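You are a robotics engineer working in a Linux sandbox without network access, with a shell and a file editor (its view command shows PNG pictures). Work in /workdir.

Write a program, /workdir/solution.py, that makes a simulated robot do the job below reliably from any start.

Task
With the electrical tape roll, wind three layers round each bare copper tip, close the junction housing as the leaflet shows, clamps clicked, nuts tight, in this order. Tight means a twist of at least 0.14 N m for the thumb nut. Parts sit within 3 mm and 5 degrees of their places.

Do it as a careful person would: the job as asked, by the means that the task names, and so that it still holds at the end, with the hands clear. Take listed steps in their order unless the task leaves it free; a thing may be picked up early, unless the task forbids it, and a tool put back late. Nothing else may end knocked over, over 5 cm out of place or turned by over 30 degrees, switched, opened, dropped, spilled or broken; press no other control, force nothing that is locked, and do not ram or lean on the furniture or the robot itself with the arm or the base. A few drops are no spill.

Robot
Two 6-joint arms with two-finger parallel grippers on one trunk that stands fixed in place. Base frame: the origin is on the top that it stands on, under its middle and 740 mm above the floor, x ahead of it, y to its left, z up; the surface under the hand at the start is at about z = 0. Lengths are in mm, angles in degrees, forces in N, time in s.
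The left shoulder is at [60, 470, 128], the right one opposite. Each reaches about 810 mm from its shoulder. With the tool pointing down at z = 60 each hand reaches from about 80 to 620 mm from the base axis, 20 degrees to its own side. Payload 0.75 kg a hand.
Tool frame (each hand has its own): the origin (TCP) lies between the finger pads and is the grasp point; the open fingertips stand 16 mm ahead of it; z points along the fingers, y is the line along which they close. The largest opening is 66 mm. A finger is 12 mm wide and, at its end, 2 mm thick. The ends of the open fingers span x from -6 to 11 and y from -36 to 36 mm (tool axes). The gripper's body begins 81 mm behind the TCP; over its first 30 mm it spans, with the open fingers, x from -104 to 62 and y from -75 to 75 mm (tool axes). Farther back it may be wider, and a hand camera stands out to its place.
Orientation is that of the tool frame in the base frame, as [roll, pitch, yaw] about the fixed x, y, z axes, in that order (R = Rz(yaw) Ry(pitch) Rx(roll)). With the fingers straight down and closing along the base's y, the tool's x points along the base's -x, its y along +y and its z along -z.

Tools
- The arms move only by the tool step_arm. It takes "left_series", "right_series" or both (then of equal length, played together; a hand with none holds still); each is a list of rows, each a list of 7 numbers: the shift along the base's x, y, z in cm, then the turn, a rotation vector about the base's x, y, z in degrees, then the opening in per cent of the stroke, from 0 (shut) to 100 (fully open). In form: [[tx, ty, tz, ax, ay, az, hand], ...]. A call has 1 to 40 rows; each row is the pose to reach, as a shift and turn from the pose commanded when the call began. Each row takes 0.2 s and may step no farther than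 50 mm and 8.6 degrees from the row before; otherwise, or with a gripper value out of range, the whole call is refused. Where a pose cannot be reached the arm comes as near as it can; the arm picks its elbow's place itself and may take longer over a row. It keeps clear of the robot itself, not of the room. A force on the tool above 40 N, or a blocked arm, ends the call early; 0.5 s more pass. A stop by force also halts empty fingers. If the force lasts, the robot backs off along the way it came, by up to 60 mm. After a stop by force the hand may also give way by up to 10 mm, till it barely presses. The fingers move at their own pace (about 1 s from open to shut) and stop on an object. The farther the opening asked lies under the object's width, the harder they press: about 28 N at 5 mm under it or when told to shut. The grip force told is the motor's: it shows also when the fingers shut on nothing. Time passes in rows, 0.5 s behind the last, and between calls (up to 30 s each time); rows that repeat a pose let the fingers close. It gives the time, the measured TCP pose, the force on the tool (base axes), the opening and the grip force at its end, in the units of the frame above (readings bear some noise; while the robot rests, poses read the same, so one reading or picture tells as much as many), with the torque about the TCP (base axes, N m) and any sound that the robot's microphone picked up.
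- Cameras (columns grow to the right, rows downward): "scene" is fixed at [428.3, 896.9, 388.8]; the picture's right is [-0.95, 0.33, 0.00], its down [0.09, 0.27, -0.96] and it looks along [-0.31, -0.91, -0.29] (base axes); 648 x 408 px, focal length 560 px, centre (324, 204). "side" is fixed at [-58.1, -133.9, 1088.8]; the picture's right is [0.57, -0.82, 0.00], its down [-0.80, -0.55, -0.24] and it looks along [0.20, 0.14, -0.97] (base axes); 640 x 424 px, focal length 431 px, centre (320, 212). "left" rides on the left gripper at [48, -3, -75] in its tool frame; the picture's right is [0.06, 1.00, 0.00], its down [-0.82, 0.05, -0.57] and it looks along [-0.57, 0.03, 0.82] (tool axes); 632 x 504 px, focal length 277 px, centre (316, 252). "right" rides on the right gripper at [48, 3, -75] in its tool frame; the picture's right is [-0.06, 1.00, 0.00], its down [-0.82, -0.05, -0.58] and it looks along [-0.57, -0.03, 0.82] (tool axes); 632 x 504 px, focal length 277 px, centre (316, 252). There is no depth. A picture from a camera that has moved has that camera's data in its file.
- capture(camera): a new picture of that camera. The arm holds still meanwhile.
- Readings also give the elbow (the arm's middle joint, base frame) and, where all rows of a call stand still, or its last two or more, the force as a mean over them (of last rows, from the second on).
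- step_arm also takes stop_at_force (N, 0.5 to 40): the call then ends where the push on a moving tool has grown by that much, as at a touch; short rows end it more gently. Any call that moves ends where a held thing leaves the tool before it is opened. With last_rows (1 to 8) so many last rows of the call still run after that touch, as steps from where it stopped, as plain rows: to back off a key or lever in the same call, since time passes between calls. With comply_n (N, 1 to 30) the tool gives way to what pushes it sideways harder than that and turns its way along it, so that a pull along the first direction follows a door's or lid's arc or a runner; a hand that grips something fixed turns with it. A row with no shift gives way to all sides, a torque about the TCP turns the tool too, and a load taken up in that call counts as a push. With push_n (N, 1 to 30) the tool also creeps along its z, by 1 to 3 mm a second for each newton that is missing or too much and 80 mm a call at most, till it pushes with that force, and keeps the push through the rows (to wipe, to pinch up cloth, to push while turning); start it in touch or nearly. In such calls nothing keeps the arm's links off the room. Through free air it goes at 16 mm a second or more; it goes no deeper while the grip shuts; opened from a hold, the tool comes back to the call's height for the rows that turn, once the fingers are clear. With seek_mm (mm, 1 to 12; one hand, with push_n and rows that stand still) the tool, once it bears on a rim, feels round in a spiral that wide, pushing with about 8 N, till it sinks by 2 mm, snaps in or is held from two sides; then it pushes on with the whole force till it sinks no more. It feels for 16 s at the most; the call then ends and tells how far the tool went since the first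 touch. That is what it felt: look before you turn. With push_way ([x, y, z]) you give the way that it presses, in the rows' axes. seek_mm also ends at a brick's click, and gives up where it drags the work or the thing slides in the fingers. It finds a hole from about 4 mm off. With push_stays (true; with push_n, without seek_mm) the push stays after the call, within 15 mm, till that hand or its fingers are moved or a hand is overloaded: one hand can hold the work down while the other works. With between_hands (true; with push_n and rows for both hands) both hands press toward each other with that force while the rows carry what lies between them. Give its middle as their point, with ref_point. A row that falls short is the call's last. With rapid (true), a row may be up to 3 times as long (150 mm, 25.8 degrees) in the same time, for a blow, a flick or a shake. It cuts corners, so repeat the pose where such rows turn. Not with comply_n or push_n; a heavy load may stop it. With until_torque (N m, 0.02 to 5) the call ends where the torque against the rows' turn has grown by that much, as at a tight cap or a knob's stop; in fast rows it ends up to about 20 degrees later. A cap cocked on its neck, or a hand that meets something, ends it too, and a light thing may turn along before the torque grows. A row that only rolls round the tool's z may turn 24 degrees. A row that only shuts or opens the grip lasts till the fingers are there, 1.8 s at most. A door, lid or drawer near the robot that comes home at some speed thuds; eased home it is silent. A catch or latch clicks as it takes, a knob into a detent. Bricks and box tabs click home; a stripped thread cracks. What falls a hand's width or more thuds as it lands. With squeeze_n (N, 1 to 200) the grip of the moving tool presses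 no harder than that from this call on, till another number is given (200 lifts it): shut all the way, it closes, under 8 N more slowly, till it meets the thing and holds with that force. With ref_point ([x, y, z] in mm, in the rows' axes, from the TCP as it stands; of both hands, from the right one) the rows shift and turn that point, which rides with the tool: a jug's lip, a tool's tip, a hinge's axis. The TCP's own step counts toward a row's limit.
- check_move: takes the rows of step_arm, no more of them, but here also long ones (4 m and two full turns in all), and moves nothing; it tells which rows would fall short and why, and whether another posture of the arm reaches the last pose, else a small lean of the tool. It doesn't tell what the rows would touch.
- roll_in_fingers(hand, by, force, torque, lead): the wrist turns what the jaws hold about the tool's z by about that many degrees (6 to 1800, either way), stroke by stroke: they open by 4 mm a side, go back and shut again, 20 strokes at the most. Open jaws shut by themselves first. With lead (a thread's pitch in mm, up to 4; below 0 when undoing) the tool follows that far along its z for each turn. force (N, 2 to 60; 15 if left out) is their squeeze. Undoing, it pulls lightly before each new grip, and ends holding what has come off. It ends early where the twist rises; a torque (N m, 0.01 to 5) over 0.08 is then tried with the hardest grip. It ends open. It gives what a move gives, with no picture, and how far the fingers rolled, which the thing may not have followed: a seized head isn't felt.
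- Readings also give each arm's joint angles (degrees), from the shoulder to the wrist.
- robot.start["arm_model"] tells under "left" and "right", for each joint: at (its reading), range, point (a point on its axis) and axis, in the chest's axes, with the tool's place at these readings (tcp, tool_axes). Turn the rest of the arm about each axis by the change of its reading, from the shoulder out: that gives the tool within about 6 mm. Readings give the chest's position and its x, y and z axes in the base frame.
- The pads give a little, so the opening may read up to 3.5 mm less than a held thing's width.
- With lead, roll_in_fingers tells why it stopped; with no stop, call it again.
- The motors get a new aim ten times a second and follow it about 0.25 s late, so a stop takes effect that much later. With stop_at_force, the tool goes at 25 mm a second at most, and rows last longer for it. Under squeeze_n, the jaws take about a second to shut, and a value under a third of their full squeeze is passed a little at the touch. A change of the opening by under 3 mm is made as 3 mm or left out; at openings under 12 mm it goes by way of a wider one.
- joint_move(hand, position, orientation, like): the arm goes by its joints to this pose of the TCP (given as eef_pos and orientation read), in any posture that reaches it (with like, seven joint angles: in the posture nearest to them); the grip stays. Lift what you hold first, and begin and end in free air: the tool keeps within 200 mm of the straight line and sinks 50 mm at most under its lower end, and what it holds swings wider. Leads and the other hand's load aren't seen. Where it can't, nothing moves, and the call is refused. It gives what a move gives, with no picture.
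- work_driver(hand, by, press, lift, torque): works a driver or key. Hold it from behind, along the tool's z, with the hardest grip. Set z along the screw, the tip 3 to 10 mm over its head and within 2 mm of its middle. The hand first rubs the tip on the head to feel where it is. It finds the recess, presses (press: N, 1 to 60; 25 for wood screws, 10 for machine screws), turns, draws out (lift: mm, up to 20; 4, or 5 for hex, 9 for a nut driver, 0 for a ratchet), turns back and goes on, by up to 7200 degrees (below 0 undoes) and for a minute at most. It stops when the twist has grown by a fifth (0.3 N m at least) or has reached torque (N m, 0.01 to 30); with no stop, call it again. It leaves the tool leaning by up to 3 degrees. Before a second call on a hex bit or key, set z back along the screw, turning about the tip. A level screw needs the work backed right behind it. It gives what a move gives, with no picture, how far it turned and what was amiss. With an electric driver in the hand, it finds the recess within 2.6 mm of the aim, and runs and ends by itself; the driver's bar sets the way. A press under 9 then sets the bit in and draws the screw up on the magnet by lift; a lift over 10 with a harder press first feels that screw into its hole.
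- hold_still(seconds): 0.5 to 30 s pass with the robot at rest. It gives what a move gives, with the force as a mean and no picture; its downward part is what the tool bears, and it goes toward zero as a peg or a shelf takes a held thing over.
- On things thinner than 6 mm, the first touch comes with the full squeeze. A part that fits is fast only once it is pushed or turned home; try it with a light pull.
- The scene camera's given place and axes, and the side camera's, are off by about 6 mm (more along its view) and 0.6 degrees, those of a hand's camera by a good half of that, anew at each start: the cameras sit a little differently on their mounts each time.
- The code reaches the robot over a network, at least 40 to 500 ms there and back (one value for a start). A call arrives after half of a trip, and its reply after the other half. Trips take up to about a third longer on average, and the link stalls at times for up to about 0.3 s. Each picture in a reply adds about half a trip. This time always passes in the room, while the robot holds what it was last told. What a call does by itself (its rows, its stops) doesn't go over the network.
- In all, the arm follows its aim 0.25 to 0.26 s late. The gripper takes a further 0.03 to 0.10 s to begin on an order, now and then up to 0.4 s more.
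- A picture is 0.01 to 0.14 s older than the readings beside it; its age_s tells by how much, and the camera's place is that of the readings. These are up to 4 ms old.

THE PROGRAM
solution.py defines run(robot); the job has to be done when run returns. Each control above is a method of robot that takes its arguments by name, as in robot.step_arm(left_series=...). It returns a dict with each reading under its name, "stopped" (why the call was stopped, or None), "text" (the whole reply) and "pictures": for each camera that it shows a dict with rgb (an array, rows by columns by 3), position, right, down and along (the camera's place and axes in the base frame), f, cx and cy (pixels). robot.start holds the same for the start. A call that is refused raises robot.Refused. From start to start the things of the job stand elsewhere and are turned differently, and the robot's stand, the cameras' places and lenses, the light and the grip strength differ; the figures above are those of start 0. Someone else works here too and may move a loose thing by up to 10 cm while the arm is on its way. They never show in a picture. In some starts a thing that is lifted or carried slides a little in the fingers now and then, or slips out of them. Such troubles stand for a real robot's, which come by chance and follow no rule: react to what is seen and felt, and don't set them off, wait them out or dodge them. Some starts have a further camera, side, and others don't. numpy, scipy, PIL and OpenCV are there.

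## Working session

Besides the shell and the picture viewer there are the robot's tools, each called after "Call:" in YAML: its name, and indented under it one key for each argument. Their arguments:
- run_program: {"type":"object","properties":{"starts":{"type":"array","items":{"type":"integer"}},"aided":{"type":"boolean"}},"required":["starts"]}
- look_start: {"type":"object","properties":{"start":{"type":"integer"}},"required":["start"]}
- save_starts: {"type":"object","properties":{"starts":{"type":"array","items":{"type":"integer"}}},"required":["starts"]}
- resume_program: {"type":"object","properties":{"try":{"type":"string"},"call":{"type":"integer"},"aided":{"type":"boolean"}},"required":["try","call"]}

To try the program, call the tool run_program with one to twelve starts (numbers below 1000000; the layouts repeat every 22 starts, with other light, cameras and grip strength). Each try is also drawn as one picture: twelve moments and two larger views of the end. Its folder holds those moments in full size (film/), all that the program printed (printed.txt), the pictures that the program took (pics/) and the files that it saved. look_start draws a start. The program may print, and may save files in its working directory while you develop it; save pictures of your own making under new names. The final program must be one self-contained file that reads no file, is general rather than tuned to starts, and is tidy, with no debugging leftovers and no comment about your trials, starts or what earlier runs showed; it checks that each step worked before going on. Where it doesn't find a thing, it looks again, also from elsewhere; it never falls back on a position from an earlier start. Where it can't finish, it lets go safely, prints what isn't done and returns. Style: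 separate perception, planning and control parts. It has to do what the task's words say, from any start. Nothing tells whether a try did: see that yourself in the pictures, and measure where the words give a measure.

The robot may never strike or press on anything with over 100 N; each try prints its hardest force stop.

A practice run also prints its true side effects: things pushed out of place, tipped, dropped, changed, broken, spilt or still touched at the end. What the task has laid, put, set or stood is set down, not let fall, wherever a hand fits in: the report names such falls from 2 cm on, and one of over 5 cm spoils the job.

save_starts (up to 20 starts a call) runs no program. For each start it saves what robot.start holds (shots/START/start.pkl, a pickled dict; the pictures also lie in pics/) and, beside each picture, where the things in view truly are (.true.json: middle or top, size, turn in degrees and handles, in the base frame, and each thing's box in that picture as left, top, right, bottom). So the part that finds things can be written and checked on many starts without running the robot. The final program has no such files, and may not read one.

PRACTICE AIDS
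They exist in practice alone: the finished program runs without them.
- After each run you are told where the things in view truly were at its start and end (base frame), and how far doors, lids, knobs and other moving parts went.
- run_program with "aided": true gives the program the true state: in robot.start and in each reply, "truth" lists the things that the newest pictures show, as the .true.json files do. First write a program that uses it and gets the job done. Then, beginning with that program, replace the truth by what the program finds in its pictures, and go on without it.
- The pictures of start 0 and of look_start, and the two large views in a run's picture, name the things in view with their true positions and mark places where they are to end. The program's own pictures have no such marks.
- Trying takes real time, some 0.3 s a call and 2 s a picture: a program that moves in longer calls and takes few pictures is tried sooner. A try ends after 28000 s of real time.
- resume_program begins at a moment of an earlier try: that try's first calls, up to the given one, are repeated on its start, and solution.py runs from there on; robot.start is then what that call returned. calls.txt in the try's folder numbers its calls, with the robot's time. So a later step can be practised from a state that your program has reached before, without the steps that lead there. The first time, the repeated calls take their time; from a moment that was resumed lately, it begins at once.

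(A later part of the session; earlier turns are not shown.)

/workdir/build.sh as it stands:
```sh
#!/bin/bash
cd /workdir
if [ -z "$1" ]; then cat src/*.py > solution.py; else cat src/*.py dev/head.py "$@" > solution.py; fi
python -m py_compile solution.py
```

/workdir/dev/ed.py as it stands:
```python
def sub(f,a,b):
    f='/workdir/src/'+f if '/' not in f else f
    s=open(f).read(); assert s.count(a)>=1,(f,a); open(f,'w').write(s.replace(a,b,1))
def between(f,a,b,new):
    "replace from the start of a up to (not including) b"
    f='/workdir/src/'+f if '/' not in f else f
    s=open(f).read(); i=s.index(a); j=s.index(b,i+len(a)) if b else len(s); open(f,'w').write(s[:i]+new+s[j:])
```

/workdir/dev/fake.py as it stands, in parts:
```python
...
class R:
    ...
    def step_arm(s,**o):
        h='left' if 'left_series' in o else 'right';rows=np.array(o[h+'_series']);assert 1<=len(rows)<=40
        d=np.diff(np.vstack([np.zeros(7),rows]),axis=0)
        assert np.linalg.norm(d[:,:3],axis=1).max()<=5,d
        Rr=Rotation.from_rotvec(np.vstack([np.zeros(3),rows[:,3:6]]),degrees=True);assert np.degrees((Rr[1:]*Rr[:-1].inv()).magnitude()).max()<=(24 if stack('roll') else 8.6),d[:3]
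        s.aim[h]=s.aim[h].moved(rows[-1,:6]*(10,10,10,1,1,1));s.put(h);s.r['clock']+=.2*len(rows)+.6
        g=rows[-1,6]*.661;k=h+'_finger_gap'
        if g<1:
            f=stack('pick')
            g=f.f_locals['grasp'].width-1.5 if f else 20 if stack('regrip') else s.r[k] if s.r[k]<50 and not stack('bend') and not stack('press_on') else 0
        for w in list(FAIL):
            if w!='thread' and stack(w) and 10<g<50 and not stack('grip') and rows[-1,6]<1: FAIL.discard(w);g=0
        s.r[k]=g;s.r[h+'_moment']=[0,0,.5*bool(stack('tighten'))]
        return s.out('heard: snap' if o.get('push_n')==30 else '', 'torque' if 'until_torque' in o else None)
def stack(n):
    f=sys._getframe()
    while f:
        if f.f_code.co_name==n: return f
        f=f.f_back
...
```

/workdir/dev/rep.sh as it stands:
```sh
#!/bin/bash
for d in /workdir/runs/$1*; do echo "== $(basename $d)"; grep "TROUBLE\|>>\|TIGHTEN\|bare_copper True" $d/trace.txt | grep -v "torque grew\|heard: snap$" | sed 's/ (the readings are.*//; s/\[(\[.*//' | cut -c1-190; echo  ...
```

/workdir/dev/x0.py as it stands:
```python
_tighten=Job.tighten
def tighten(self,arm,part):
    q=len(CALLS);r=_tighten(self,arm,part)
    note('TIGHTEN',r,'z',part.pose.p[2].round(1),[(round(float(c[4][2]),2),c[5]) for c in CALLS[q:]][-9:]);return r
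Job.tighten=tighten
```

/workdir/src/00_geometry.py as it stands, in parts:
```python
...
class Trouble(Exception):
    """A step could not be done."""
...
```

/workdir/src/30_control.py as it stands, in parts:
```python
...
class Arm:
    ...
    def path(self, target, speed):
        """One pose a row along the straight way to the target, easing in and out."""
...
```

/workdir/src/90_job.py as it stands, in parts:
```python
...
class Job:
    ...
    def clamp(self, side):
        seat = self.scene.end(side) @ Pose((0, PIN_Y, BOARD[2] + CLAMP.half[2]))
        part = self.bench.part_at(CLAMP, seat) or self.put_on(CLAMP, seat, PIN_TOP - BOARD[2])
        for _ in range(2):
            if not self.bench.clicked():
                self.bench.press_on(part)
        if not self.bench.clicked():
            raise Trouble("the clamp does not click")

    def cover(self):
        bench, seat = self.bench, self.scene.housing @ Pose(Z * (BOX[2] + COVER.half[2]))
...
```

```bash
cd /workdir && python - <<'E'
import sys;sys.path.insert(0,'dev')
from ed import *
sub('90_job.py','''            raise Trouble("the clamp does not click")
''','''            raise Trouble("the clamp does not click")
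        self.bench.sounds.clear()
''')
sub('/workdir/dev/fake.py',"if o.get('push_n')==30 else","if stack('bear_down') else")
E
./build.sh dev/x0.py && (time python dev/fake.py 0) 2>&1 | tail -8
```

```text
solution.py:2301: DeprecationWarning: Pickle, copy, and deepcopy support will be removed from itertools in Python 3.14.
  _P(open('cp_%s.pkl'%name,'wb')).dump(JOB[0].__dict__)
All steps are done.
calls 451 clock 789.8000000000012

real	0m50.143s
user	0m50.041s
sys	0m0.232s
```

```bash
cd /workdir && cat src/00_geometry.py src/10_perception.py
```

```text
"""Tape two wire joints, bend them flat and close their junction housing.

Lengths are in mm, angles in degrees, forces in N. Poses are in the base frame unless
said otherwise. The file has five parts: geometry, perception, planning, control, the job.
"""
import itertools
import re
from collections import namedtuple
from functools import partial

import cv2
import numpy as np
from scipy.linalg import block_diag
from scipy.ndimage import gaussian_filter1d
from scipy.spatial.transform import Rotation


class Trouble(Exception):
    """A step could not be done."""


# ======================================================================================
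# Geometry: poses, and the measures of the robot and of the things
# ======================================================================================

X, Y, Z = np.eye(3)


def rot(vector):
    return Rotation.from_rotvec(np.asarray(vector, float), degrees=True).as_matrix()


def rotvec(matrix):
    return Rotation.from_matrix(matrix).as_rotvec(degrees=True)


def unit(vectors):
    return vectors / np.maximum(np.linalg.norm(vectors, axis=-1, keepdims=True), 1e-9)


def wrap(angle, period=360.0):
    return (angle + period / 2) % period - period / 2


def bearing(vector):
    return np.degrees(np.arctan2(vector[1], vector[0]))


def heading(angle):
    return rot(Z * angle) @ X


def pointing_down(yaw=0.0, pitch=0.0):
    """Tool axes with the fingers down. At yaw 0 the hand's camera looks along +x, and a
    positive pitch turns it further down."""
    return rot(Z * yaw) @ rot(Y * pitch) @ np.diag([-1.0, 1.0, -1.0])


class Pose:
    def __init__(self, p=(0, 0, 0), R=np.eye(3)):
        self.p = np.array(p, float)
        self.R = np.array(R, float)

    def __matmul__(self, other):
        return Pose(self(other.p), self.R @ other.R)

    def __call__(self, points):
        return np.asarray(points, float) @ self.R.T + self.p

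    def inv(self):
        return Pose(-self.R.T @ self.p, self.R.T)

    def shifted(self, shift):
        return Pose(self.p + shift, self.R)

    def moved(self, twist):
        """Shifted by twist[:3] and turned about its own origin by twist[3:]."""
        return Pose(self.p + twist[:3], rot(twist[3:]) @ self.R)

    def twist_to(self, other):
        return np.r_[other.p - self.p, rotvec(other.R @ self.R.T)]

    @property
    def yaw(self):
        return bearing(self.R[:, 0])


def lying(x, y, yaw=0.0, z=0.0):
    return Pose((x, y, z), rot(Z * yaw))


class Chain:
    """Kinematics of one arm: waist, shoulder, elbow, forearm roll, wrist pitch, tool roll."""

    UPPER_ARM, FOREARM, HAND = 305.94, 300.0, 199.7
    LOW = np.array([-172.0, -88.0, 14.0, -172.0, 12.0, -171.0])
    HIGH = np.array([172.0, 79.0, 172.0, 172.0, 123.0, 171.0])

    def __init__(self, side):
        self.shoulder = np.array([60.0, 470.0 * side, 128.0])

    def joints(self, pose):
        a, b = self.UPPER_ARM, self.FOREARM
        wrist = pose.p - self.HAND * pose.R[:, 2] - self.shoulder
        elbow = np.arccos(np.clip((wrist @ wrist - a * a - b * b) / (2 * a * b), -1, 1))
        lean = (np.arctan2(np.hypot(*wrist[:2]), wrist[2])
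                - np.arctan2(b * np.sin(elbow), a + b * np.cos(elbow)))
        waist, lean, elbow = bearing(wrist), np.degrees(lean), np.degrees(elbow)
        m = (rot(Z * waist) @ rot(Y * (lean + elbow))).T @ pose.R
        return np.r_[waist, lean, elbow, bearing(m[:, 2]),
                     np.degrees(np.arccos(np.clip(m[2, 2], -1, 1))),
                     bearing((-m[2, 0], m[2, 1]))]

    def links(self, q):
        """The tool's pose, and each joint's axis and a point on it."""
        waist = rot(Z * q[0])
        upper, fore = waist @ rot(Y * q[1]), waist @ rot(Y * (q[1] + q[2]))
        rolled = fore @ rot(Z * q[3])
        tool = rolled @ rot(Y * q[4]) @ rot(Z * q[5])
        elbow = self.shoulder + self.UPPER_ARM * upper[:, 2]
        wrist = elbow + self.FOREARM * fore[:, 2]
        axes = np.array([Z, waist[:, 1], waist[:, 1], fore[:, 2], rolled[:, 1], tool[:, 2]])
        points = np.array([self.shoulder, self.shoulder, elbow, wrist, wrist, wrist])
        return Pose(wrist + self.HAND * tool[:, 2], tool), axes, points

    def pose(self, q):
        return self.links(q)[0]

    def jacobian(self, q):
        """The tool's twist for one degree of each joint."""
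        tool, axes, points = self.links(q)
        return np.vstack([np.radians(np.cross(axes, tool.p - points)).T, axes.T])

    def gravity(self, q):
        """The torque of the arm's weight on each joint, in N m."""
        tool, axes, points = self.links(q)
        masses = [((points[1] + points[2]) / 2, 0.8, 1), ((points[2] + points[3]) / 2, 0.75, 2),
                  (points[3] + 80 * tool.R[:, 2], 0.9, 5)]
        return np.array([sum(axes[i] @ np.cross(at - points[i], -9.81e-3 * kg * Z)
                             for at, kg, last in masses if i <= last) for i in range(6)])

    def margin(self, q):
        """How many degrees the joints stay within their limits; negative if out of reach."""
        return min((q - self.LOW).min(), (self.HIGH - q).min())


# The housing's frame lies on the table under its middle, with y along the lead.
BOARD = np.array([60.0, 160.0, 11.9])          # half width, half length, height
BOX = np.array([40.0, 75.0, 47.6])
BOX_INSIDE = np.array([36.4, 71.45])
STUD_Y, STUD_TOP, THREAD_LENGTH, THREAD_PITCH = 64.0, 58.5, 6.5, 1.0
PIN_X, PIN_Y, PIN_TOP = 12.0, 112.5, 22.8
JOINT_PIVOT = np.array([-14.0, 45.0, 24.0])    # the other one lies opposite
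JOINT_LENGTH, COPPER_LENGTH = 78.0, 12.5

FINGERTIP = 16.2                               # ahead of the TCP


# ======================================================================================
# Perception
# ======================================================================================

def sample(image, pixels):
    pixels = np.asarray(pixels, np.float32)
    return cv2.remap(image, pixels[..., 0], pixels[..., 1], cv2.INTER_LINEAR,
                     borderMode=cv2.BORDER_REPLICATE)


def soft_step(value, at, width):
    return 0.5 + 0.5 * np.tanh((value - at) / width)


def table_colour(picture):
    """The colour of the green table top: that of the greenest part of the picture."""
    pixels = cv2.blur(np.asarray(picture["rgb"], np.float32), (5, 5))[::4, ::4].reshape(-1, 3)
    pixels = pixels[pixels.mean(1) > 0.5 * np.percentile(pixels.mean(1), 80)]
    logs = np.log(pixels + 8)
    greenness = logs[:, 1] - 0.7 * logs[:, 0] - 0.3 * logs[:, 2]
    return np.median(pixels[greenness > np.percentile(greenness, 95) - 0.06], axis=0)


class View:
    """A picture, with the pose of the tool that carried the camera and the camera's mount.
    Its colours are balanced on the table top, which this camera shows in the colour `table`."""

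    TABLE = np.array([98.0, 122.0, 108.0])

    def __init__(self, picture, table, tool, mount, gap, posture):
        self.rgb = np.asarray(picture["rgb"])
        self.f = picture["f"]
        self.centre = np.array([picture["cx"], picture["cy"]]) - 0.5
        self.size = np.array(self.rgb.shape[1::-1])
        self.tool, self.mount, self.gap, self.posture = tool, mount, gap, posture
        colour = cv2.GaussianBlur(self.rgb.astype(np.float32), (0, 0), 0.6)
        self.colour = colour * (self.TABLE / table).astype(np.float32)
        self.grey = self.colour.mean(2)
        logs = np.log(self.colour + 8)
        self.redness = logs[..., 0] - logs[..., 1]
        yellowness = (logs[..., 0] + logs[..., 1]) / 2 - logs[..., 2]
        self.yellow = soft_step(yellowness - 1.3 * np.maximum(self.redness, 0), 0.36, 0.15)
        self.brown = soft_step(self.redness, 0.05, 0.06)
        self.not_table = soft_step(self.redness, -0.115, 0.035)
        self.hidden = np.zeros(self.grey.shape, np.float32)

    @property
    def camera(self):
        return self.tool @ self.mount

    def pixels(self, in_camera):
        return self.f * in_camera[..., :2] / np.maximum(in_camera[..., 2:], 1e-3) + self.centre

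    def project(self, points):
        return self.pixels(self.camera.inv()(points))

    def on_plane(self, pixels, z):
        rays = (np.asarray(pixels, float) - self.centre) / self.f
        rays = np.concatenate([rays, np.ones_like(rays[..., :1])], -1) @ self.camera.R.T
        return self.camera.p + rays * (z - self.camera.p[2]) / np.minimum(rays[..., 2:], -1e-3)

    def shows(self, pixels, border=3):
        inside = ((pixels > border) & (pixels < self.size - 1 - border)).all(-1)
        flat = np.clip(pixels, -10, 2000).reshape(-1, pixels.shape[-2], 2)
        return inside & (sample(self.hidden, flat).reshape(inside.shape) < 0.1)

    def hide(self, corners_in_camera, grow=3):
        """Leave the picture of a convex body out of all searches."""
        hull = cv2.convexHull(np.clip(self.pixels(corners_in_camera), -4000, 4000).astype(np.int32))
        cv2.fillConvexPoly(self.hidden, hull, 1.0)
        cv2.polylines(self.hidden, [hull], True, 1.0, 2 * grow + 1)

    def hide_fingers(self):
        self.hidden[:] = 0
        for part, side in itertools.product(FINGER_PARTS, (1, -1)):
            self.hide(self.mount.inv()((part + Y * self.gap / 2) * (1, side, 1)))


# ---- Fitting the edges of a known shape to a picture

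Edges = namedtuple("Edges", "points tangents outward")
Fit = namedtuple("Fit", "x information support count")


def line(a, b, outward, count):
    a, b = np.asarray(a, float), np.asarray(b, float)
    steps = (np.arange(count)[:, None] + 0.5) / count
    return Edges(a + steps * (b - a), np.tile(unit(b - a), (count, 1)),
                 np.tile(np.asarray(outward, float), (count, 1)))


def polygon(corners, z, spacing):
    """The edges of a level polygon whose corners run anticlockwise."""
    corners = np.c_[np.asarray(corners, float), np.full(len(corners), z)]
    return joined(line(a, b, unit(np.cross(b - a, Z)), max(2, int(np.linalg.norm(b - a) / spacing)))
                  for a, b in zip(corners, np.roll(corners, -1, 0)))


def rectangle(x, y, z, spacing):
    return polygon([(x, y), (-x, y), (-x, -y), (x, -y)], z, spacing)


def circle(centre, radius, count):
    angles = np.linspace(0, 2 * np.pi, count, endpoint=False)
    outward = np.c_[np.cos(angles), np.sin(angles), np.zeros(count)]
    return Edges(np.asarray(centre, float) + radius * outward, np.cross(Z, outward), outward)


def joined(parts):
    return Edges(*map(np.concatenate, zip(*parts)))


def subset(edges, keep):
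    return Edges(*(part[keep] for part in edges))


def facing(edges, eye):
    return ((eye - edges.points) * edges.outward).sum(1) > 0


def hits(points, eye, boxes, since):
    """Whether the lines from the points (0) to the eye (1) meet a box beyond `since`."""
    rays = eye - points
    rays = np.where(np.abs(rays) < 1e-9, 1e-9, rays)
    hit = np.zeros(len(rays), bool)
    for low, high in boxes:
        a, b = (np.add(low, 0.1) - points) / rays, (np.subtract(high, 0.1) - points) / rays
        hit |= np.maximum(a, b).min(1) > np.maximum(np.minimum(a, b).max(1), since)
    return hit


def unblocked(edges, eye, boxes):
    """The edges that none of the boxes (low corner, high corner) hides from the eye."""
    return subset(edges, ~hits(edges.points, eye, boxes, 0))


def silhouette(edges, eye, boxes):
    """Those of the boxes' edges that have the background on one side."""
    aside = unit(np.cross(edges.tangents, eye - edges.points))
    one, other = (hits(edges.points + k * aside, eye, boxes, -np.inf) for k in (0.5, -0.5))
    return subset(edges._replace(outward=np.where(one[:, None], -aside, aside)), one != other)


def prism(corners, low, high, spacing):
    return joined([polygon(corners, low, spacing), polygon(corners, high, spacing)]
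                  + [line((*each, low), (*each, high), unit(np.array([*each, 0.0])),
                          max(2, int((high - low) / spacing))) for each in corners])


def drum_outline(radius, half_height, eye):
    near, far = np.sign(eye[2]) * half_height * Z, -np.sign(eye[2]) * half_height * Z
    top, foot = circle(near, radius, 60), circle(far, radius, 60)
    return joined([subset(top, ~facing(top, eye)), subset(foot, facing(foot, eye))])


def placed(pose, edges):
    return Edges(pose(edges.points), edges.tangents @ pose.R.T, edges.outward @ pose.R.T)


def in_picture(view, pose, edges):
    """The edges' pixels, and there the directions along them and outward across them."""
    pixels = view.pixels(pose(edges.points))
    along = unit(view.pixels(pose(edges.points + 0.1 * edges.tangents)) - pixels)
    across = along[:, ::-1] * (-1, 1)
    out = view.pixels(pose(edges.points + 0.1 * edges.outward)) - pixels
    return pixels, along, across * np.where((across * out).sum(1) < 0, -1, 1)[:, None]


def match_edges(view, pose, edges, reach, inside):
    """Search across each edge for its picture: for a fall of the image `inside` on the way
    out if that is given, else for any change of colour."""
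    pixels, along, across = in_picture(view, pose, edges)
    steps = np.arange(-reach - 0.5, reach + 0.51, 0.5)
    strips = np.clip(pixels[:, None] + steps[:, None] * across[:, None], -10, 2000)
    profile = sum(sample(view.colour if inside is None else inside,
                         strips + k * along[:, None]) for k in (-1, 0, 1)) / 3
    slope = gaussian_filter1d(profile, max(1.2, reach / 10), axis=1, order=1)
    score = np.linalg.norm(slope, axis=2) / 1.5 if inside is None else -slope / 0.02
    score = score * view.shows(strips)
    best = score[:, 1:-1].argmax(1) + 1
    left, peak, right = (score[np.arange(len(best)), best + k] for k in (-1, 0, 1))
    offset = steps[best] + 0.25 * (left - right) / np.minimum(left - 2 * peak + right, -1e-6)
    seen = (pose(edges.points)[:, 2] > 15) & view.shows(pixels[None])[0]
    found = seen & (peak > 1) & (peak >= left) & (peak >= right)
    return seen, found, pixels + offset[:, None] * across, across


def fit_shape(view, place, spread, stages, x=None):
    """Fit the parameters x of a shape's pose in the camera, place(x), with the prior
    covariance `spread` about zero. A stage is (edges for an eye, reach in pixels, inside)."""
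    prior = np.linalg.inv(spread)
    x = np.zeros(len(prior)) if x is None else np.array(x, float)
    failed = Fit(x, np.zeros_like(prior), 0.0, 0)
    for shape, reach, inside in stages:
        edges = shape(place(x).inv().p)
        if len(edges.points) < 8:
            return failed
        seen, found, pixels, across = match_edges(view, place(x), edges, reach, inside)
        if found.sum() < 8:
            return failed
        points, pixels, across = edges.points[found], pixels[found], across[found]

        def misses(at):
            return ((view.pixels(place(at)(points)) - pixels) * across).sum(1)

        noise = max(0.45, reach / 6)
        for scale in (3, 2, 1, 1):
            miss = misses(x)
            slope = np.array([(misses(x + step) - miss) / 0.01 for step in 0.01 * np.eye(len(x))])
            weight = 1 / (noise ** 2 + (miss / scale) ** 2)
            information = slope * weight @ slope.T / 4
            x = x - np.linalg.solve(information + prior, slope * weight @ miss / 4 + prior @ x)
    close = int((np.abs(misses(x)) < 0.8).sum())
    return Fit(x, information, close / seen.sum(), close)


def spread_of(*sigmas):
    return np.diag(np.square(np.array(sigmas, float)))


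# ---- The hand's camera against the fingers

# Outline of a finger in the tool frame, with y counted outward from its pad:
# two points, the direction out of the finger, and the number of samples.
FINGER_LINES = [((8.93, 2.29, 16.23), (18.95, 23.04, -32.66), (0, 1, 0.4), 24),
                ((-1.76, 0.21, 13.4), (-23.91, 6.42, -47.21), (-0.3, -1, 0), 24),
                ((8.41, -0.04, 16.27), (0.67, -0.11, 16.15), (0, -1, 0.2), 10),
                ((9.56, 7.84, -55.03), (-2.98, 7.34, -55.27), (0, 1, 0), 12)]
FINGER_PARTS = [np.array([(-1, 0, 16.2), (9, 0, 16.2), (-1, 2.3, 16.2), (9, 2.3, 16.2),
                          (-24, 6.4, -47), (19, 6.4, -47), (19, 23, -33), (19, 30, -47),
                          (-24, 30, -47)]),
                np.array(list(itertools.product((-28, 26), (5, 45), (-42, -62))))]


def finger_edges(gap, lines):
    one = joined(line(*each) for each in lines)
    one = one._replace(points=one.points + Y * gap / 2)
    return joined([one, Edges(*(part * (1, -1, 1) for part in one))])


def fit_mount(views):
    """The camera's pose in the tool frame, from the open fingers' outline in several views."""
    view = views[0]
    view.hidden[:] = 0
    usual, bright = np.percentile([each.grey for each in views], (50, 80), axis=0).astype(np.float32)
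    darkness, brightness = -0.8 * np.log(bright + 50), usual / -100
    flanks = finger_edges(view.gap, FINGER_LINES[:2])
    outline = finger_edges(view.gap, FINGER_LINES)
    stages = ([(lambda eye: flanks, reach, darkness) for reach in (30, 20, 10)]
              + [(lambda eye: outline, 8, darkness)]
              + [(lambda eye: outline, reach, brightness) for reach in (4, 3, 2)])
    fit = max((fit_shape(view, lambda x: view.mount.moved(x).inv(),
                         spread_of(3.5, 3.5, 3.5, 0.35, 0.35, 0.35), stages, (*guess, 0, 0, 0))
               for guess in itertools.product((-8, 0, 8), repeat=3)),
              key=lambda each: each.count)
    return view.mount.moved(fit.x), fit


# ---- The housing

BOARD_TOP = rectangle(*BOARD, 4)
BOARD_FOOT = rectangle(*BOARD[:2], 0, 4)
HOUSING_EDGES = joined([BOARD_TOP, BOARD_FOOT, rectangle(*BOX[:2], BOARD[2], 3)])
RIM_EDGES = joined([rectangle(*BOX, 3), rectangle(*BOX_INSIDE, BOX[2], 3)])
HOUSING_BODIES = [(BOARD * (-1, -1, 0), BOARD)] + [
    (np.minimum(a, b), np.maximum(a, b)) for s in (1, -1) for a, b in (
        ((s * BOX_INSIDE[0], -BOX[1], 0), BOX * (s, 1, 1)),
        ((-BOX[0], s * BOX_INSIDE[1], 0), BOX * (1, s, 1)))]
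COVER_BODIES = [((-BOX[0], -BOX[1], 0), BOX + Z * 3.3), ((-15, -29.5, 0), (15, 29.5, BOX[2] + 20))]
STUD_TOPS = joined(circle((0, y, STUD_TOP), 2.9, 20) for y in (-STUD_Y, STUD_Y))


def fit_tool_to_housing(view, housing, spread, covered=False):
    """The twist from the view's tool pose to the one from which the housing looks so."""
    edges = joined([HOUSING_EDGES, STUD_TOPS if covered else RIM_EDGES])
    bodies = HOUSING_BODIES + (COVER_BODIES if covered else [])

    def board_outline(eye):
        return unblocked(joined([subset(BOARD_TOP, ~facing(BOARD_TOP, eye)),
                                 subset(BOARD_FOOT, facing(BOARD_FOOT, eye))]), eye, bodies)

    sigmas = np.sqrt(np.diag(spread))
    reach = 3 * view.f * np.hypot(np.radians(sigmas[3:].max()),
                                  sigmas[:3].max() / view.camera.p[2])
    stages = [(board_outline, r, view.brown) for r in (45, 30, 15, 8) if r < 1.6 * reach]
    stages += [(lambda eye: unblocked(edges, eye, bodies), r, None) for r in (5, 3, 2)]
    return fit_shape(view, lambda x: (view.tool.moved(x) @ view.mount).inv() @ housing,
                     spread, stages)


def top_view(view, image, z, grid):
    """An image of the view as seen from above on the level z, and where it is known."""
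    in_camera = view.camera.inv()(np.dstack([*grid, np.full(grid[0].shape, z)]))
    pixels = np.clip(view.pixels(in_camera), -10, 2000)
    return sample(image, pixels), view.shows(pixels) & (in_camera[..., 2] > 20)


def find_housing(view):
    """The rough pose of the wooden board with the box on it, and how well it matches."""
    cell = 4.0
    xs, ys = np.arange(-250, 750, cell), np.arange(-800, 800, cell)
    woody, known = top_view(view, view.brown, BOARD[2], np.meshgrid(xs, ys))
    evidence = ((2 * woody - 1) * known).astype(np.float32)
    offsets = np.dstack(np.meshgrid(*[np.arange(-50, 51) * cell] * 2))
    best = (-np.inf, None)
    for yaw in range(-90, 90, 4):
        local = np.abs(offsets @ rot(Z * yaw)[:2, :2])
        board = (local < BOARD[:2]).all(2)
        bare = board & ~(local < BOX[:2] + 8).all(2)
        around = (local < BOARD[:2] + 20).all(2) & ~board
        score = cv2.filter2D(evidence, -1, (bare / bare.sum() - around / around.sum()) / 2,
                             borderType=cv2.BORDER_CONSTANT)
        row, column = np.unravel_index(score.argmax(), score.shape)
        if score.max() > best[0]:
            best = (score.max(), lying(xs[column], ys[row], yaw))
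    return best
```

```bash
cd /workdir && echo 'WANT=(0,4,5,6,7)' > dev/x14.py && ./build.sh dev/x14.py
```

```text
(no output)
```

Call:
run_program:
  starts: [86,96,103,71,68,33,51,60,80,45]
  aided: true

```text
start 86: the program ran to its end; ended at 496 s after 261 calls; force stops 0; side effects: none; picture: runs/026_start86/film.png
truly, at the start (base frame, mm): electrical tape roll middle [-1.0, -143.0, 9.0], turned 63.0 degrees; junction housing middle [180.0, -100.0, 29.0], turned -90.0 degrees; junction cover middle [229.0, 212.0, 10.0], turned -106.0 degrees; lead clamp middle [41.0, 169.0, 8.0], turned 70.0 degrees; thumb nut middle [243.0, -418.0, 8.0], turned -55.0 degrees; lead clamp middle [97.0, 257.0, 8.0], turned -70.0 degrees; thumb nut middle [158.0, -375.0, 8.0], turned -36.0 degrees; dead lead plug middle [361.0, 390.0, 8.0], turned -175.0 degrees; taping card middle [499.0, -314.0, 133.0], turned -95.0 degrees; blue twisted joint middle [194.0, -145.0, 62.0], turned to 0.0 degrees (shut 0.0, open 90.0); jointed plug lead middle [310.0, 181.0, 5.0]; red twisted joint middle [166.0, -55.0, 62.0], turned to 0.0 degrees (shut 0.0, open 90.0); leaflet middle [498.0, 69.0, 133.0], turned -84.0 degrees
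truly, at the end (base frame, mm): electrical tape roll middle [-1.0, -143.0, 9.0], turned 63.0 degrees; junction housing middle [180.0, -100.0, 29.0], turned -90.0 degrees; junction cover middle [229.0, 212.0, 10.0], turned -106.0 degrees; lead clamp middle [180.0, -212.0, 22.0], turned -89.0 degrees; thumb nut middle [243.0, -418.0, 8.0], turned -55.0 degrees; lead clamp middle [180.0, 12.0, 22.0], turned 90.0 degrees; thumb nut middle [158.0, -375.0, 8.0], turned -36.0 degrees; dead lead plug middle [361.0, 390.0, 8.0], turned -175.0 degrees; jointed plug lead middle [310.0, 181.0, 5.0]; taping card middle [499.0, -314.0, 133.0], turned -95.0 degrees; blue twisted joint middle [194.0, -107.0, 24.0], turned to 90.0 degrees (shut 0.0, open 90.0); red twisted joint middle [166.0, -93.0, 24.0], turned to 90.0 degrees (shut 0.0, open 90.0)
truly, parts that move: blue twisted joint turns from 0 (shut) to 90 (open) degrees: 0 at the start, 0 to 90 on the way, 90 at the end; red twisted joint turns from 0 (shut) to 90 (open) degrees: 0 at the start, 0 to 90 on the way, 90 at the end
Trouble with the right clamp: the right hand was held up: hand out of reach, approached as far as the arm can: row 2 (row 2: the arm would meet the robot's body; short by 10.0 mm and 1.0 degrees)
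All steps are done.

start 96: the program ran to its end; ended at 521 s after 260 calls; force stops 0; side effects: none; picture: runs/026_start96/film.png
truly, at the start (base frame, mm): electrical tape roll middle [17.0, -235.0, 9.0], turned 29.0 degrees; junction housing middle [180.0, -100.0, 29.0], turned -90.0 degrees; junction cover middle [218.0, 195.0, 10.0], turned -110.0 degrees; lead clamp middle [26.0, 121.0, 8.0], turned -90.0 degrees; thumb nut middle [19.0, -161.0, 8.0], turned 149.0 degrees; lead clamp middle [78.0, 223.0, 8.0], turned -132.0 degrees; thumb nut middle [234.0, -395.0, 8.0], turned -42.0 degrees; dead lead plug middle [361.0, 390.0, 8.0], turned -175.0 degrees; blue twisted joint middle [194.0, -145.0, 62.0], turned to 0.0 degrees (shut 0.0, open 90.0); jointed plug lead middle [311.0, 181.0, 5.0]; taping card middle [538.0, -334.0, 133.0], turned -90.0 degrees; red twisted joint middle [166.0, -55.0, 62.0], turned to 0.0 degrees (shut 0.0, open 90.0); leaflet middle [520.0, 84.0, 133.0], turned -89.0 degrees
truly, at the end (base frame, mm): electrical tape roll middle [17.0, -235.0, 9.0], turned 29.0 degrees; junction housing middle [180.0, -100.0, 29.0], turned -90.0 degrees; junction cover middle [218.0, 195.0, 10.0], turned -110.0 degrees; lead clamp middle [180.0, -212.0, 22.0], turned -90.0 degrees; thumb nut middle [19.0, -161.0, 8.0], turned 149.0 degrees; lead clamp middle [180.0, 12.0, 22.0], turned -90.0 degrees; thumb nut middle [234.0, -395.0, 8.0], turned -42.0 degrees; dead lead plug middle [361.0, 390.0, 8.0], turned -175.0 degrees; jointed plug lead middle [311.0, 181.0, 5.0]; taping card middle [538.0, -334.0, 133.0], turned -90.0 degrees; blue twisted joint middle [194.0, -107.0, 24.0], turned to 90.0 degrees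 (shut 0.0, open 90.0); red twisted joint middle [166.0, -93.0, 24.0], turned to 90.0 degrees (shut 0.0, open 90.0)
truly, parts that move: blue twisted joint turns from 0 (shut) to 90 (open) degrees: 0 at the start, 0 to 90 on the way, 90 at the end; red twisted joint turns from 0 (shut) to 90 (open) degrees: 0 at the start, 0 to 90 on the way, 90 at the end
All steps are done.

start 103: the program ran to its end; ended at 477 s after 240 calls; force stops 0; side effects: none; picture: runs/026_start103/film.png
truly, at the start (base frame, mm): electrical tape roll middle [60.0, -325.0, 9.0], turned -130.0 degrees; junction housing middle [180.0, -100.0, 29.0], turned -90.0 degrees; junction cover middle [104.0, 223.0, 10.0], turned -173.0 degrees; lead clamp middle [112.0, 114.0, 8.0], turned -109.0 degrees; thumb nut middle [270.0, -483.0, 8.0], turned 104.0 degrees; lead clamp middle [51.0, -110.0, 8.0], turned 146.0 degrees; thumb nut middle [191.0, -542.0, 8.0], turned 102.0 degrees; taping card middle [478.0, -354.0, 133.0], turned -88.0 degrees; dead lead plug middle [361.0, 390.0, 8.0], turned -175.0 degrees; blue twisted joint middle [194.0, -145.0, 62.0], turned to 0.0 degrees (shut 0.0, open 90.0); jointed plug lead middle [310.0, 181.0, 5.0]
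truly, at the end (base frame, mm): electrical tape roll middle [60.0, -325.0, 9.0], turned -130.0 degrees; junction housing middle [180.0, -100.0, 29.0], turned -90.0 degrees; junction cover middle [104.0, 223.0, 10.0], turned -173.0 degrees; lead clamp middle [180.0, -212.0, 22.0], turned -90.0 degrees; thumb nut middle [270.0, -483.0, 8.0], turned 104.0 degrees; lead clamp middle [180.0, 12.0, 22.0], turned 90.0 degrees; thumb nut middle [191.0, -542.0, 8.0], turned 102.0 degrees; dead lead plug middle [361.0, 390.0, 8.0], turned -175.0 degrees; taping card middle [478.0, -354.0, 133.0], turned -88.0 degrees; jointed plug lead middle [310.0, 181.0, 5.0]; blue twisted joint middle [194.0, -107.0, 24.0], turned to 90.0 degrees (shut 0.0, open 90.0); red twisted joint middle [166.0, -93.0, 24.0], turned to 90.0 degrees (shut 0.0, open 90.0)
truly, parts that move: blue twisted joint turns from 0 (shut) to 90 (open) degrees: 0 at the start, 0 to 90 on the way, 90 at the end; red twisted joint turns from 0 (shut) to 90 (open) degrees: 0 at the start, 0 to 90 on the way, 90 at the end
All steps are done.

start 71: the program ran to its end; ended at 503 s after 250 calls; force stops 0; side effects: none; picture: runs/026_start71/film.png
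truly, at the start (base frame, mm): electrical tape roll middle [287.0, -429.0, 9.0], turned -38.0 degrees; junction housing middle [180.0, -100.0, 29.0], turned -90.0 degrees; junction cover middle [262.0, 208.0, 10.0], turned -83.0 degrees; lead clamp middle [99.0, 106.0, 8.0], turned -89.0 degrees; thumb nut middle [81.0, -343.0, 8.0], turned 135.0 degrees; lead clamp middle [94.0, 184.0, 8.0], turned -146.0 degrees; thumb nut middle [29.0, -234.0, 8.0], turned 112.0 degrees; dead lead plug middle [361.0, 390.0, 8.0], turned -175.0 degrees; taping card middle [520.0, -406.0, 133.0], turned -89.0 degrees; blue twisted joint middle [194.0, -145.0, 62.0], turned to 0.0 degrees (shut 0.0, open 90.0); jointed plug lead middle [311.0, 181.0, 5.0]
truly, at the end (base frame, mm): electrical tape roll middle [287.0, -429.0, 9.0], turned -38.0 degrees; junction housing middle [180.0, -100.0, 29.0], turned -90.0 degrees; junction cover middle [262.0, 208.0, 10.0], turned -83.0 degrees; lead clamp middle [180.0, -212.0, 22.0], turned -89.0 degrees; thumb nut middle [81.0, -343.0, 8.0], turned 135.0 degrees; lead clamp middle [180.0, 12.0, 22.0], turned 90.0 degrees; thumb nut middle [29.0, -234.0, 8.0], turned 112.0 degrees; dead lead plug middle [361.0, 390.0, 8.0], turned -175.0 degrees; jointed plug lead middle [311.0, 181.0, 5.0]; taping card middle [520.0, -406.0, 133.0], turned -89.0 degrees; blue twisted joint middle [194.0, -107.0, 24.0], turned to 90.0 degrees (shut 0.0, open 90.0); red twisted joint middle [166.0, -93.0, 24.0], turned to 90.0 degrees (shut 0.0, open 90.0)
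truly, parts that move: blue twisted joint turns from 0 (shut) to 90 (open) degrees: 0 at the start, 0 to 90 on the way, 90 at the end; red twisted joint turns from 0 (shut) to 90 (open) degrees: 0 at the start, 0 to 90 on the way, 90 at the end
All steps are done.

start 68: the program ran to its end; ended at 474 s after 251 calls; force stops 0; side effects: none; picture: runs/026_start68/film.png
truly, at the start (base frame, mm): electrical tape roll middle [296.0, -309.0, 9.0], turned 47.0 degrees; junction housing middle [180.0, -100.0, 29.0], turned -90.0 degrees; junction cover middle [209.0, 224.0, 10.0], turned -76.0 degrees; lead clamp middle [24.0, 184.0, 8.0], turned 144.0 degrees; thumb nut middle [147.0, -317.0, 8.0], turned -156.0 degrees; lead clamp middle [92.0, 273.0, 8.0], turned 11.0 degrees; thumb nut middle [51.0, -204.0, 8.0], turned 160.0 degrees; leaflet middle [532.0, 22.0, 133.0], turned -90.0 degrees; jointed plug lead middle [311.0, 181.0, 5.0]; blue twisted joint middle [194.0, -145.0, 62.0], turned to 0.0 degrees (shut 0.0, open 90.0); red twisted joint middle [166.0, -55.0, 62.0], turned to 0.0 degrees (shut 0.0, open 90.0); taping card middle [516.0, -335.0, 133.0], turned -96.0 degrees; dead lead plug middle [361.0, 390.0, 8.0], turned -175.0 degrees
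truly, at the end (base frame, mm): electrical tape roll middle [296.0, -309.0, 9.0], turned 47.0 degrees; junction housing middle [180.0, -100.0, 29.0], turned -90.0 degrees; junction cover middle [209.0, 224.0, 10.0], turned -76.0 degrees; lead clamp middle [180.0, 12.0, 22.0], turned -90.0 degrees; thumb nut middle [147.0, -317.0, 8.0], turned -156.0 degrees; lead clamp middle [180.0, -212.0, 22.0], turned -90.0 degrees; thumb nut middle [51.0, -204.0, 8.0], turned 160.0 degrees; dead lead plug middle [361.0, 390.0, 8.0], turned -175.0 degrees; jointed plug lead middle [311.0, 181.0, 5.0]; taping card middle [516.0, -335.0, 133.0], turned -96.0 degrees; blue twisted joint middle [194.0, -107.0, 24.0], turned to 90.0 degrees (shut 0.0, open 90.0); red twisted joint middle [166.0, -93.0, 24.0], turned to 90.0 degrees (shut 0.0, open 90.0)
truly, parts that move: blue twisted joint turns from 0 (shut) to 90 (open) degrees: 0 at the start, 0 to 90 on the way, 90 at the end; red twisted joint turns from 0 (shut) to 90 (open) degrees: 0 at the start, 0 to 90 on the way, 90 at the end
All steps are done.

start 33: the program ran to its end; ended at 466 s after 245 calls; force stops 0; side effects: none; picture: runs/026_start33/film.png
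truly, at the start (base frame, mm): electrical tape roll middle [25.0, -205.0, 9.0], turned -58.0 degrees; junction housing middle [180.0, 0.0, 29.0], turned -90.0 degrees; junction cover middle [221.0, 321.0, 10.0], turned -74.0 degrees; lead clamp middle [308.0, -12.0, 8.0], turned 10.0 degrees; thumb nut middle [86.0, -90.0, 8.0], turned 133.0 degrees; lead clamp middle [37.0, 223.0, 8.0], turned 88.0 degrees; thumb nut middle [154.0, -302.0, 8.0], turned -160.0 degrees; leaflet middle [507.0, 174.0, 133.0], turned -91.0 degrees; blue twisted joint middle [194.0, -45.0, 62.0], turned to 0.0 degrees (shut 0.0, open 90.0); red twisted joint middle [166.0, 45.0, 62.0], turned to 0.0 degrees (shut 0.0, open 90.0); taping card middle [500.0, -274.0, 133.0], turned -93.0 degrees; jointed plug lead middle [311.0, 281.0, 5.0]; dead lead plug middle [361.0, 490.0, 8.0], turned -175.0 degrees
truly, at the end (base frame, mm): electrical tape roll middle [25.0, -205.0, 9.0], turned -58.0 degrees; junction housing middle [180.0, 0.0, 29.0], turned -90.0 degrees; junction cover middle [221.0, 321.0, 10.0], turned -74.0 degrees; lead clamp middle [180.0, -112.0, 22.0], turned 90.0 degrees; thumb nut middle [86.0, -90.0, 8.0], turned 133.0 degrees; lead clamp middle [180.0, 112.0, 22.0], turned 90.0 degrees; thumb nut middle [154.0, -302.0, 8.0], turned -160.0 degrees; jointed plug lead middle [311.0, 281.0, 5.0]; dead lead plug middle [361.0, 490.0, 8.0], turned -175.0 degrees; taping card middle [500.0, -274.0, 133.0], turned -93.0 degrees; leaflet middle [507.0, 174.0, 133.0], turned -91.0 degrees
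truly, parts that move: blue twisted joint turns from 0 (shut) to 90 (open) degrees: 0 at the start, 0 to 90 on the way, 90 at the end; red twisted joint turns from 0 (shut) to 90 (open) degrees: 0 at the start, 0 to 90 on the way, 90 at the end
All steps are done.

start 51: the program ran to its end; ended at 512 s after 250 calls; force stops 0; side effects: none; picture: runs/026_start51/film.png
truly, at the start (base frame, mm): electrical tape roll middle [137.0, -240.0, 9.0], turned 55.0 degrees; junction housing middle [180.0, 0.0, 29.0], turned -90.0 degrees; junction cover middle [183.0, 324.0, 10.0], turned -98.0 degrees; lead clamp middle [75.0, 324.0, 8.0], turned 42.0 degrees; thumb nut middle [295.0, -305.0, 8.0], turned 114.0 degrees; lead clamp middle [72.0, 197.0, 8.0], turned 54.0 degrees; thumb nut middle [15.0, -106.0, 8.0], turned 16.0 degrees; leaflet middle [488.0, 167.0, 133.0], turned -90.0 degrees; blue twisted joint middle [194.0, -45.0, 62.0], turned to 0.0 degrees (shut 0.0, open 90.0); jointed plug lead middle [311.0, 281.0, 5.0]; taping card middle [506.0, -197.0, 133.0], turned -94.0 degrees; red twisted joint middle [166.0, 45.0, 62.0], turned to 0.0 degrees (shut 0.0, open 90.0); dead lead plug middle [361.0, 490.0, 8.0], turned -175.0 degrees
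truly, at the end (base frame, mm): electrical tape roll middle [137.0, -240.0, 9.0], turned 55.0 degrees; junction housing middle [180.0, 0.0, 29.0], turned -90.0 degrees; junction cover middle [183.0, 324.0, 10.0], turned -98.0 degrees; lead clamp middle [180.0, -112.0, 22.0], turned 90.0 degrees; thumb nut middle [295.0, -305.0, 8.0], turned 114.0 degrees; lead clamp middle [180.0, 112.0, 22.0], turned 90.0 degrees; thumb nut middle [15.0, -106.0, 8.0], turned 16.0 degrees; jointed plug lead middle [311.0, 281.0, 5.0]; dead lead plug middle [361.0, 490.0, 8.0], turned -175.0 degrees; taping card middle [506.0, -197.0, 133.0], turned -94.0 degrees; leaflet middle [488.0, 167.0, 133.0], turned -90.0 degrees
truly, parts that move: blue twisted joint turns from 0 (shut) to 90 (open) degrees: 0 at the start, 0 to 90 on the way, 90 at the end; red twisted joint turns from 0 (shut) to 90 (open) degrees: 0 at the start, 0 to 90 on the way, 90 at the end
All steps are done.

start 60: the program ran to its end; ended at 362 s after 206 calls; force stops 0; side effects: none; picture: runs/026_start60/film.png
truly, at the start (base frame, mm): electrical tape roll middle [32.0, -260.0, 9.0], turned -69.0 degrees; junction housing middle [180.0, 0.0, 29.0], turned -90.0 degrees; junction cover middle [269.0, 313.0, 10.0], turned -88.0 degrees; lead clamp middle [72.0, 161.0, 8.0], turned 112.0 degrees; thumb nut middle [283.0, -308.0, 8.0], turned 55.0 degrees; lead clamp middle [18.0, 265.0, 8.0], turned -7.0 degrees; thumb nut middle [173.0, -268.0, 8.0], turned 116.0 degrees; leaflet middle [522.0, 98.0, 133.0], turned -87.0 degrees; red twisted joint middle [166.0, 45.0, 62.0], turned to 0.0 degrees (shut 0.0, open 90.0); blue twisted joint middle [194.0, -45.0, 62.0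], turned to 0.0 degrees (shut 0.0, open 90.0); taping card middle [485.0, -291.0, 133.0], turned -82.0 degrees; jointed plug lead middle [311.0, 281.0, 5.0]; dead lead plug middle [361.0, 490.0, 8.0], turned -175.0 degrees
truly, at the end (base frame, mm): electrical tape roll middle [32.0, -260.0, 9.0], turned -69.0 degrees; junction housing middle [180.0, 0.0, 29.0], turned -90.0 degrees; junction cover middle [269.0, 313.0, 10.0], turned -88.0 degrees; lead clamp middle [180.0, -112.0, 22.0], turned 90.0 degrees; thumb nut middle [283.0, -308.0, 8.0], turned 55.0 degrees; lead clamp middle [180.0, 112.0, 22.0], turned -90.0 degrees; thumb nut middle [173.0, -268.0, 8.0], turned 116.0 degrees; jointed plug lead middle [311.0, 281.0, 5.0]; dead lead plug middle [361.0, 490.0, 8.0], turned -175.0 degrees; taping card middle [485.0, -291.0, 133.0], turned -82.0 degrees
truly, parts that move: red twisted joint turns from 0 (shut) to 90 (open) degrees: 0 at the start, 0 to 90 on the way, 90 at the end; blue twisted joint turns from 0 (shut) to 90 (open) degrees: 0 at the start, 0 to 90 on the way, 90 at the end
All steps are done.

start 80: the program ran to its end; ended at 517 s after 232 calls; force stops 0; side effects: none; picture: runs/026_start80/film.png
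truly, at the start (base frame, mm): electrical tape roll middle [49.0, -289.0, 9.0], turned -30.0 degrees; junction housing middle [180.0, 0.0, 29.0], turned -90.0 degrees; junction cover middle [56.0, 210.0, 10.0], turned -173.0 degrees; lead clamp middle [278.0, -56.0, 8.0], turned -16.0 degrees; thumb nut middle [198.0, -353.0, 8.0], turned -50.0 degrees; lead clamp middle [47.0, 328.0, 8.0], turned 35.0 degrees; thumb nut middle [273.0, -298.0, 8.0], turned -119.0 degrees; dead lead plug middle [361.0, 490.0, 8.0], turned -175.0 degrees; taping card middle [503.0, -280.0, 133.0], turned -104.0 degrees; jointed plug lead middle [310.0, 281.0, 5.0]; blue twisted joint middle [194.0, -45.0, 62.0], turned to 0.0 degrees (shut 0.0, open 90.0); leaflet middle [492.0, 147.0, 133.0], turned -89.0 degrees; red twisted joint middle [166.0, 45.0, 62.0], turned to 0.0 degrees (shut 0.0, open 90.0)
truly, at the end (base frame, mm): electrical tape roll middle [49.0, -289.0, 9.0], turned -30.0 degrees; junction housing middle [180.0, 0.0, 29.0], turned -90.0 degrees; junction cover middle [56.0, 210.0, 10.0], turned -173.0 degrees; lead clamp middle [180.0, 112.0, 22.0], turned 90.0 degrees; thumb nut middle [198.0, -353.0, 8.0], turned -50.0 degrees; lead clamp middle [180.0, -112.0, 22.0], turned -90.0 degrees; thumb nut middle [273.0, -298.0, 8.0], turned -119.0 degrees; jointed plug lead middle [310.0, 281.0, 5.0]; dead lead plug middle [361.0, 490.0, 8.0], turned -175.0 degrees; taping card middle [503.0, -280.0, 133.0], turned -104.0 degrees; leaflet middle [492.0, 147.0, 133.0], turned -89.0 degrees
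truly, parts that move: blue twisted joint turns from 0 (shut) to 90 (open) degrees: 0 at the start, 0 to 90 on the way, 90 at the end; red twisted joint turns from 0 (shut) to 90 (open) degrees: 0 at the start, 0 to 90 on the way, 90 at the end
All steps are done.

start 45: the program ran to its end; ended at 464 s after 233 calls; force stops 0; side effects: none; picture: runs/026_start45/film.png
truly, at the start (base frame, mm): electrical tape roll middle [109.0, -307.0, 9.0], turned -142.0 degrees; junction housing middle [180.0, 0.0, 29.0], turned -90.0 degrees; junction cover middle [185.0, 294.0, 10.0], turned 111.0 degrees; lead clamp middle [56.0, 201.0, 8.0], turned 59.0 degrees; thumb nut middle [175.0, -215.0, 8.0], turned -124.0 degrees; lead clamp middle [85.0, 328.0, 8.0], turned -19.0 degrees; thumb nut middle [55.0, -162.0, 8.0], turned 9.0 degrees; blue twisted joint middle [194.0, -45.0, 62.0], turned to 0.0 degrees (shut 0.0, open 90.0); leaflet middle [510.0, 165.0, 133.0], turned -85.0 degrees; jointed plug lead middle [311.0, 281.0, 5.0]; red twisted joint middle [166.0, 45.0, 62.0], turned to 0.0 degrees (shut 0.0, open 90.0); taping card middle [510.0, -246.0, 133.0], turned -87.0 degrees; dead lead plug middle [361.0, 490.0, 8.0], turned -175.0 degrees
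truly, at the end (base frame, mm): electrical tape roll middle [109.0, -307.0, 9.0], turned -142.0 degrees; junction housing middle [180.0, 0.0, 29.0], turned -90.0 degrees; junction cover middle [185.0, 294.0, 10.0], turned 111.0 degrees; lead clamp middle [180.0, 112.0, 22.0], turned -89.0 degrees; thumb nut middle [175.0, -215.0, 8.0], turned -124.0 degrees; lead clamp middle [180.0, -112.0, 22.0], turned -90.0 degrees; thumb nut middle [55.0, -162.0, 8.0], turned 9.0 degrees; jointed plug lead middle [311.0, 281.0, 5.0]; dead lead plug middle [361.0, 490.0, 8.0], turned -175.0 degrees; taping card middle [510.0, -246.0, 133.0], turned -87.0 degrees; leaflet middle [510.0, 165.0, 133.0], turned -85.0 degrees
truly, parts that move: blue twisted joint turns from 0 (shut) to 90 (open) degrees: 0 at the start, 0 to 90 on the way, 90 at the end; red twisted joint turns from 0 (shut) to 90 (open) degrees: 0 at the start, 0 to 90 on the way, 90 at the end
All steps are done.
```

```bash
cd /workdir; dev/rep.sh 026; for s in 86 33 60; do echo "-- $s"; grep "bear_down\|heard" runs/026_start$s/trace.txt | cut -c1-130; done
```

```text
== 026_start103
looks again: 1 picks: 5 presses: 0
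== 026_start33
looks again: 1 picks: 5 presses: 0
== 026_start45
  >> 315.2 l the left tool went since the first touch: [-0.1, 0.8, 0.1]
looks again: 1 picks: 5 presses: 2
== 026_start51
looks again: 1 picks: 5 presses: 0
== 026_start60
looks again: 1 picks: 4 presses: 0
== 026_start68
looks again: 2 picks: 4 presses: 0
== 026_start71
looks again: 1 picks: 5 presses: 1
== 026_start80
looks again: 1 picks: 5 presses: 0
== 026_start86
  >> 295.4 r right hand out of reach, approached as far as the arm can: row 2 (row 2: the arm would meet the robot's body; short by 10.0 mm and 1.0 degrees)
TROUBLE the right clamp Trouble("the right hand was held up: hand out of reach, approached as far as the arm can: row 2 (row 2: the arm would meet the robot's body; short by 10.0 mm and 1.0 
looks again: 2 picks: 4 presses: 0
== 026_start96
looks again: 1 picks: 6 presses: 0
-- 86
  . 263.5 r bear_down<press_on 2 [178.6  18.7  51. ] F [0.2 1.3 2. ] g 0.0 
  . 264.5 r bear_down<press_on 2 [178.5  19.1  50.3] F [ 0.3  0.1 10.9] g 0.0 
  . 265.6 r bear_down<press_on 2 [178.5  19.3  50.3] F [ 1.  -0.8 15.3] g 0.0 
  . 266.6 r bear_down<press_on 2 [178.5  19.1  50.3] F [ 0.5 -1.7 17. ] g 0.0 
  >> 267.6 r heard: snap
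  . 267.6 r bear_down<press_on 2 [178.4  19.2  49.3] F [-1.6 -3.5 19.8] g 0.0 
  . 481.7 r bear_down<press_on 2 [ 176.7 -208.    52. ] F [-0.3  1.1  2.6] g 0.0 
  . 482.7 r bear_down<press_on 2 [ 177.3 -207.9   51. ] F [-0.7 -0.1  9.4] g 0.0 
  . 483.7 r bear_down<press_on 2 [ 177.4 -207.8   50.8] F [-3.5 -3.3 16.1] g 0.0 
  >> 484.8 r heard: snap
  . 484.8 r bear_down<press_on 2 [ 176.8 -208.4   49.9] F [-4.2 -4.6 20.1] g 0.0 
-- 33
  . 280.5 l bear_down<press_on 2 [179.6 106.6  52.5] F [ 0.3 -1.5  1.8] g 0.0 
  . 281.5 l bear_down<press_on 2 [179.7 106.6  51. ] F [ 0.8 -2.2  5.8] g 0.0 
  . 282.5 l bear_down<press_on 2 [179.8 106.2  50.9] F [-1.   0.4 13.5] g 0.0 
  . 283.5 l bear_down<press_on 2 [180.  105.9  50.9] F [-1.5  3.4 17.6] g 0.0 
  >> 284.6 l heard: snap
  . 284.6 l bear_down<press_on 2 [179.4 106.   50.1] F [-2.9  5.8 22. ] g 0.0 
  . 451.3 r bear_down<press_on 2 [ 178.5 -107.1   50.8] F [ 0.7 -0.2  1.9] g 0.0 
  . 452.3 r bear_down<press_on 2 [ 178.9 -106.    50.4] F [ 0.3 -0.5  6.2] g 0.0 
  . 453.3 r bear_down<press_on 2 [ 179.3 -105.7   50.2] F [-0.2 -1.2 14.2] g 0.0 
  >> 454.3 r heard: snap
  . 454.3 r bear_down<press_on 2 [ 179.3 -105.6   50. ] F [-2.9 -3.4 19.9] g 0.0 
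-- 60
  . 226.9 l bear_down<press_on 2 [176.1 105.8  53.7] F [ 0.4 -2.4  0.8] g 0.0 
  . 227.9 l bear_down<press_on 2 [177.  103.8  53.3] F [ 0.8 -1.5  2.1] g 0.0 
  . 228.8 l bear_down<press_on 2 [177.1 104.   50.7] F [ 0.7 -0.2  5.3] g 0.0 
  . 229.8 l bear_down<press_on 2 [177.6 103.5  50.2] F [ 0.2  0.9 13.9] g 0.0 
  . 230.8 l bear_down<press_on 2 [177.5 103.4  50.2] F [-1.7  3.3 18.4] g 0.0 
  >> 231.8 l heard: snap
  . 231.8 l bear_down<press_on 2 [177.1 103.8  49.2] F [-1.4  5.6 23.3] g 0.0 
  . 348.9 r bear_down<press_on 2 [ 173.  -109.    51.2] F [0.5 0.1 6.5] g 0.0 
  . 349.9 r bear_down<press_on 2 [ 173.2 -108.8   51.1] F [-0.3 -1.9 15.2] g 0.0 
  >> 350.8 r heard: snap
  . 350.8 r bear_down<press_on 2 [ 172.9 -108.8   49.7] F [-1.2 -4.4 19.8] g 0.0 
```

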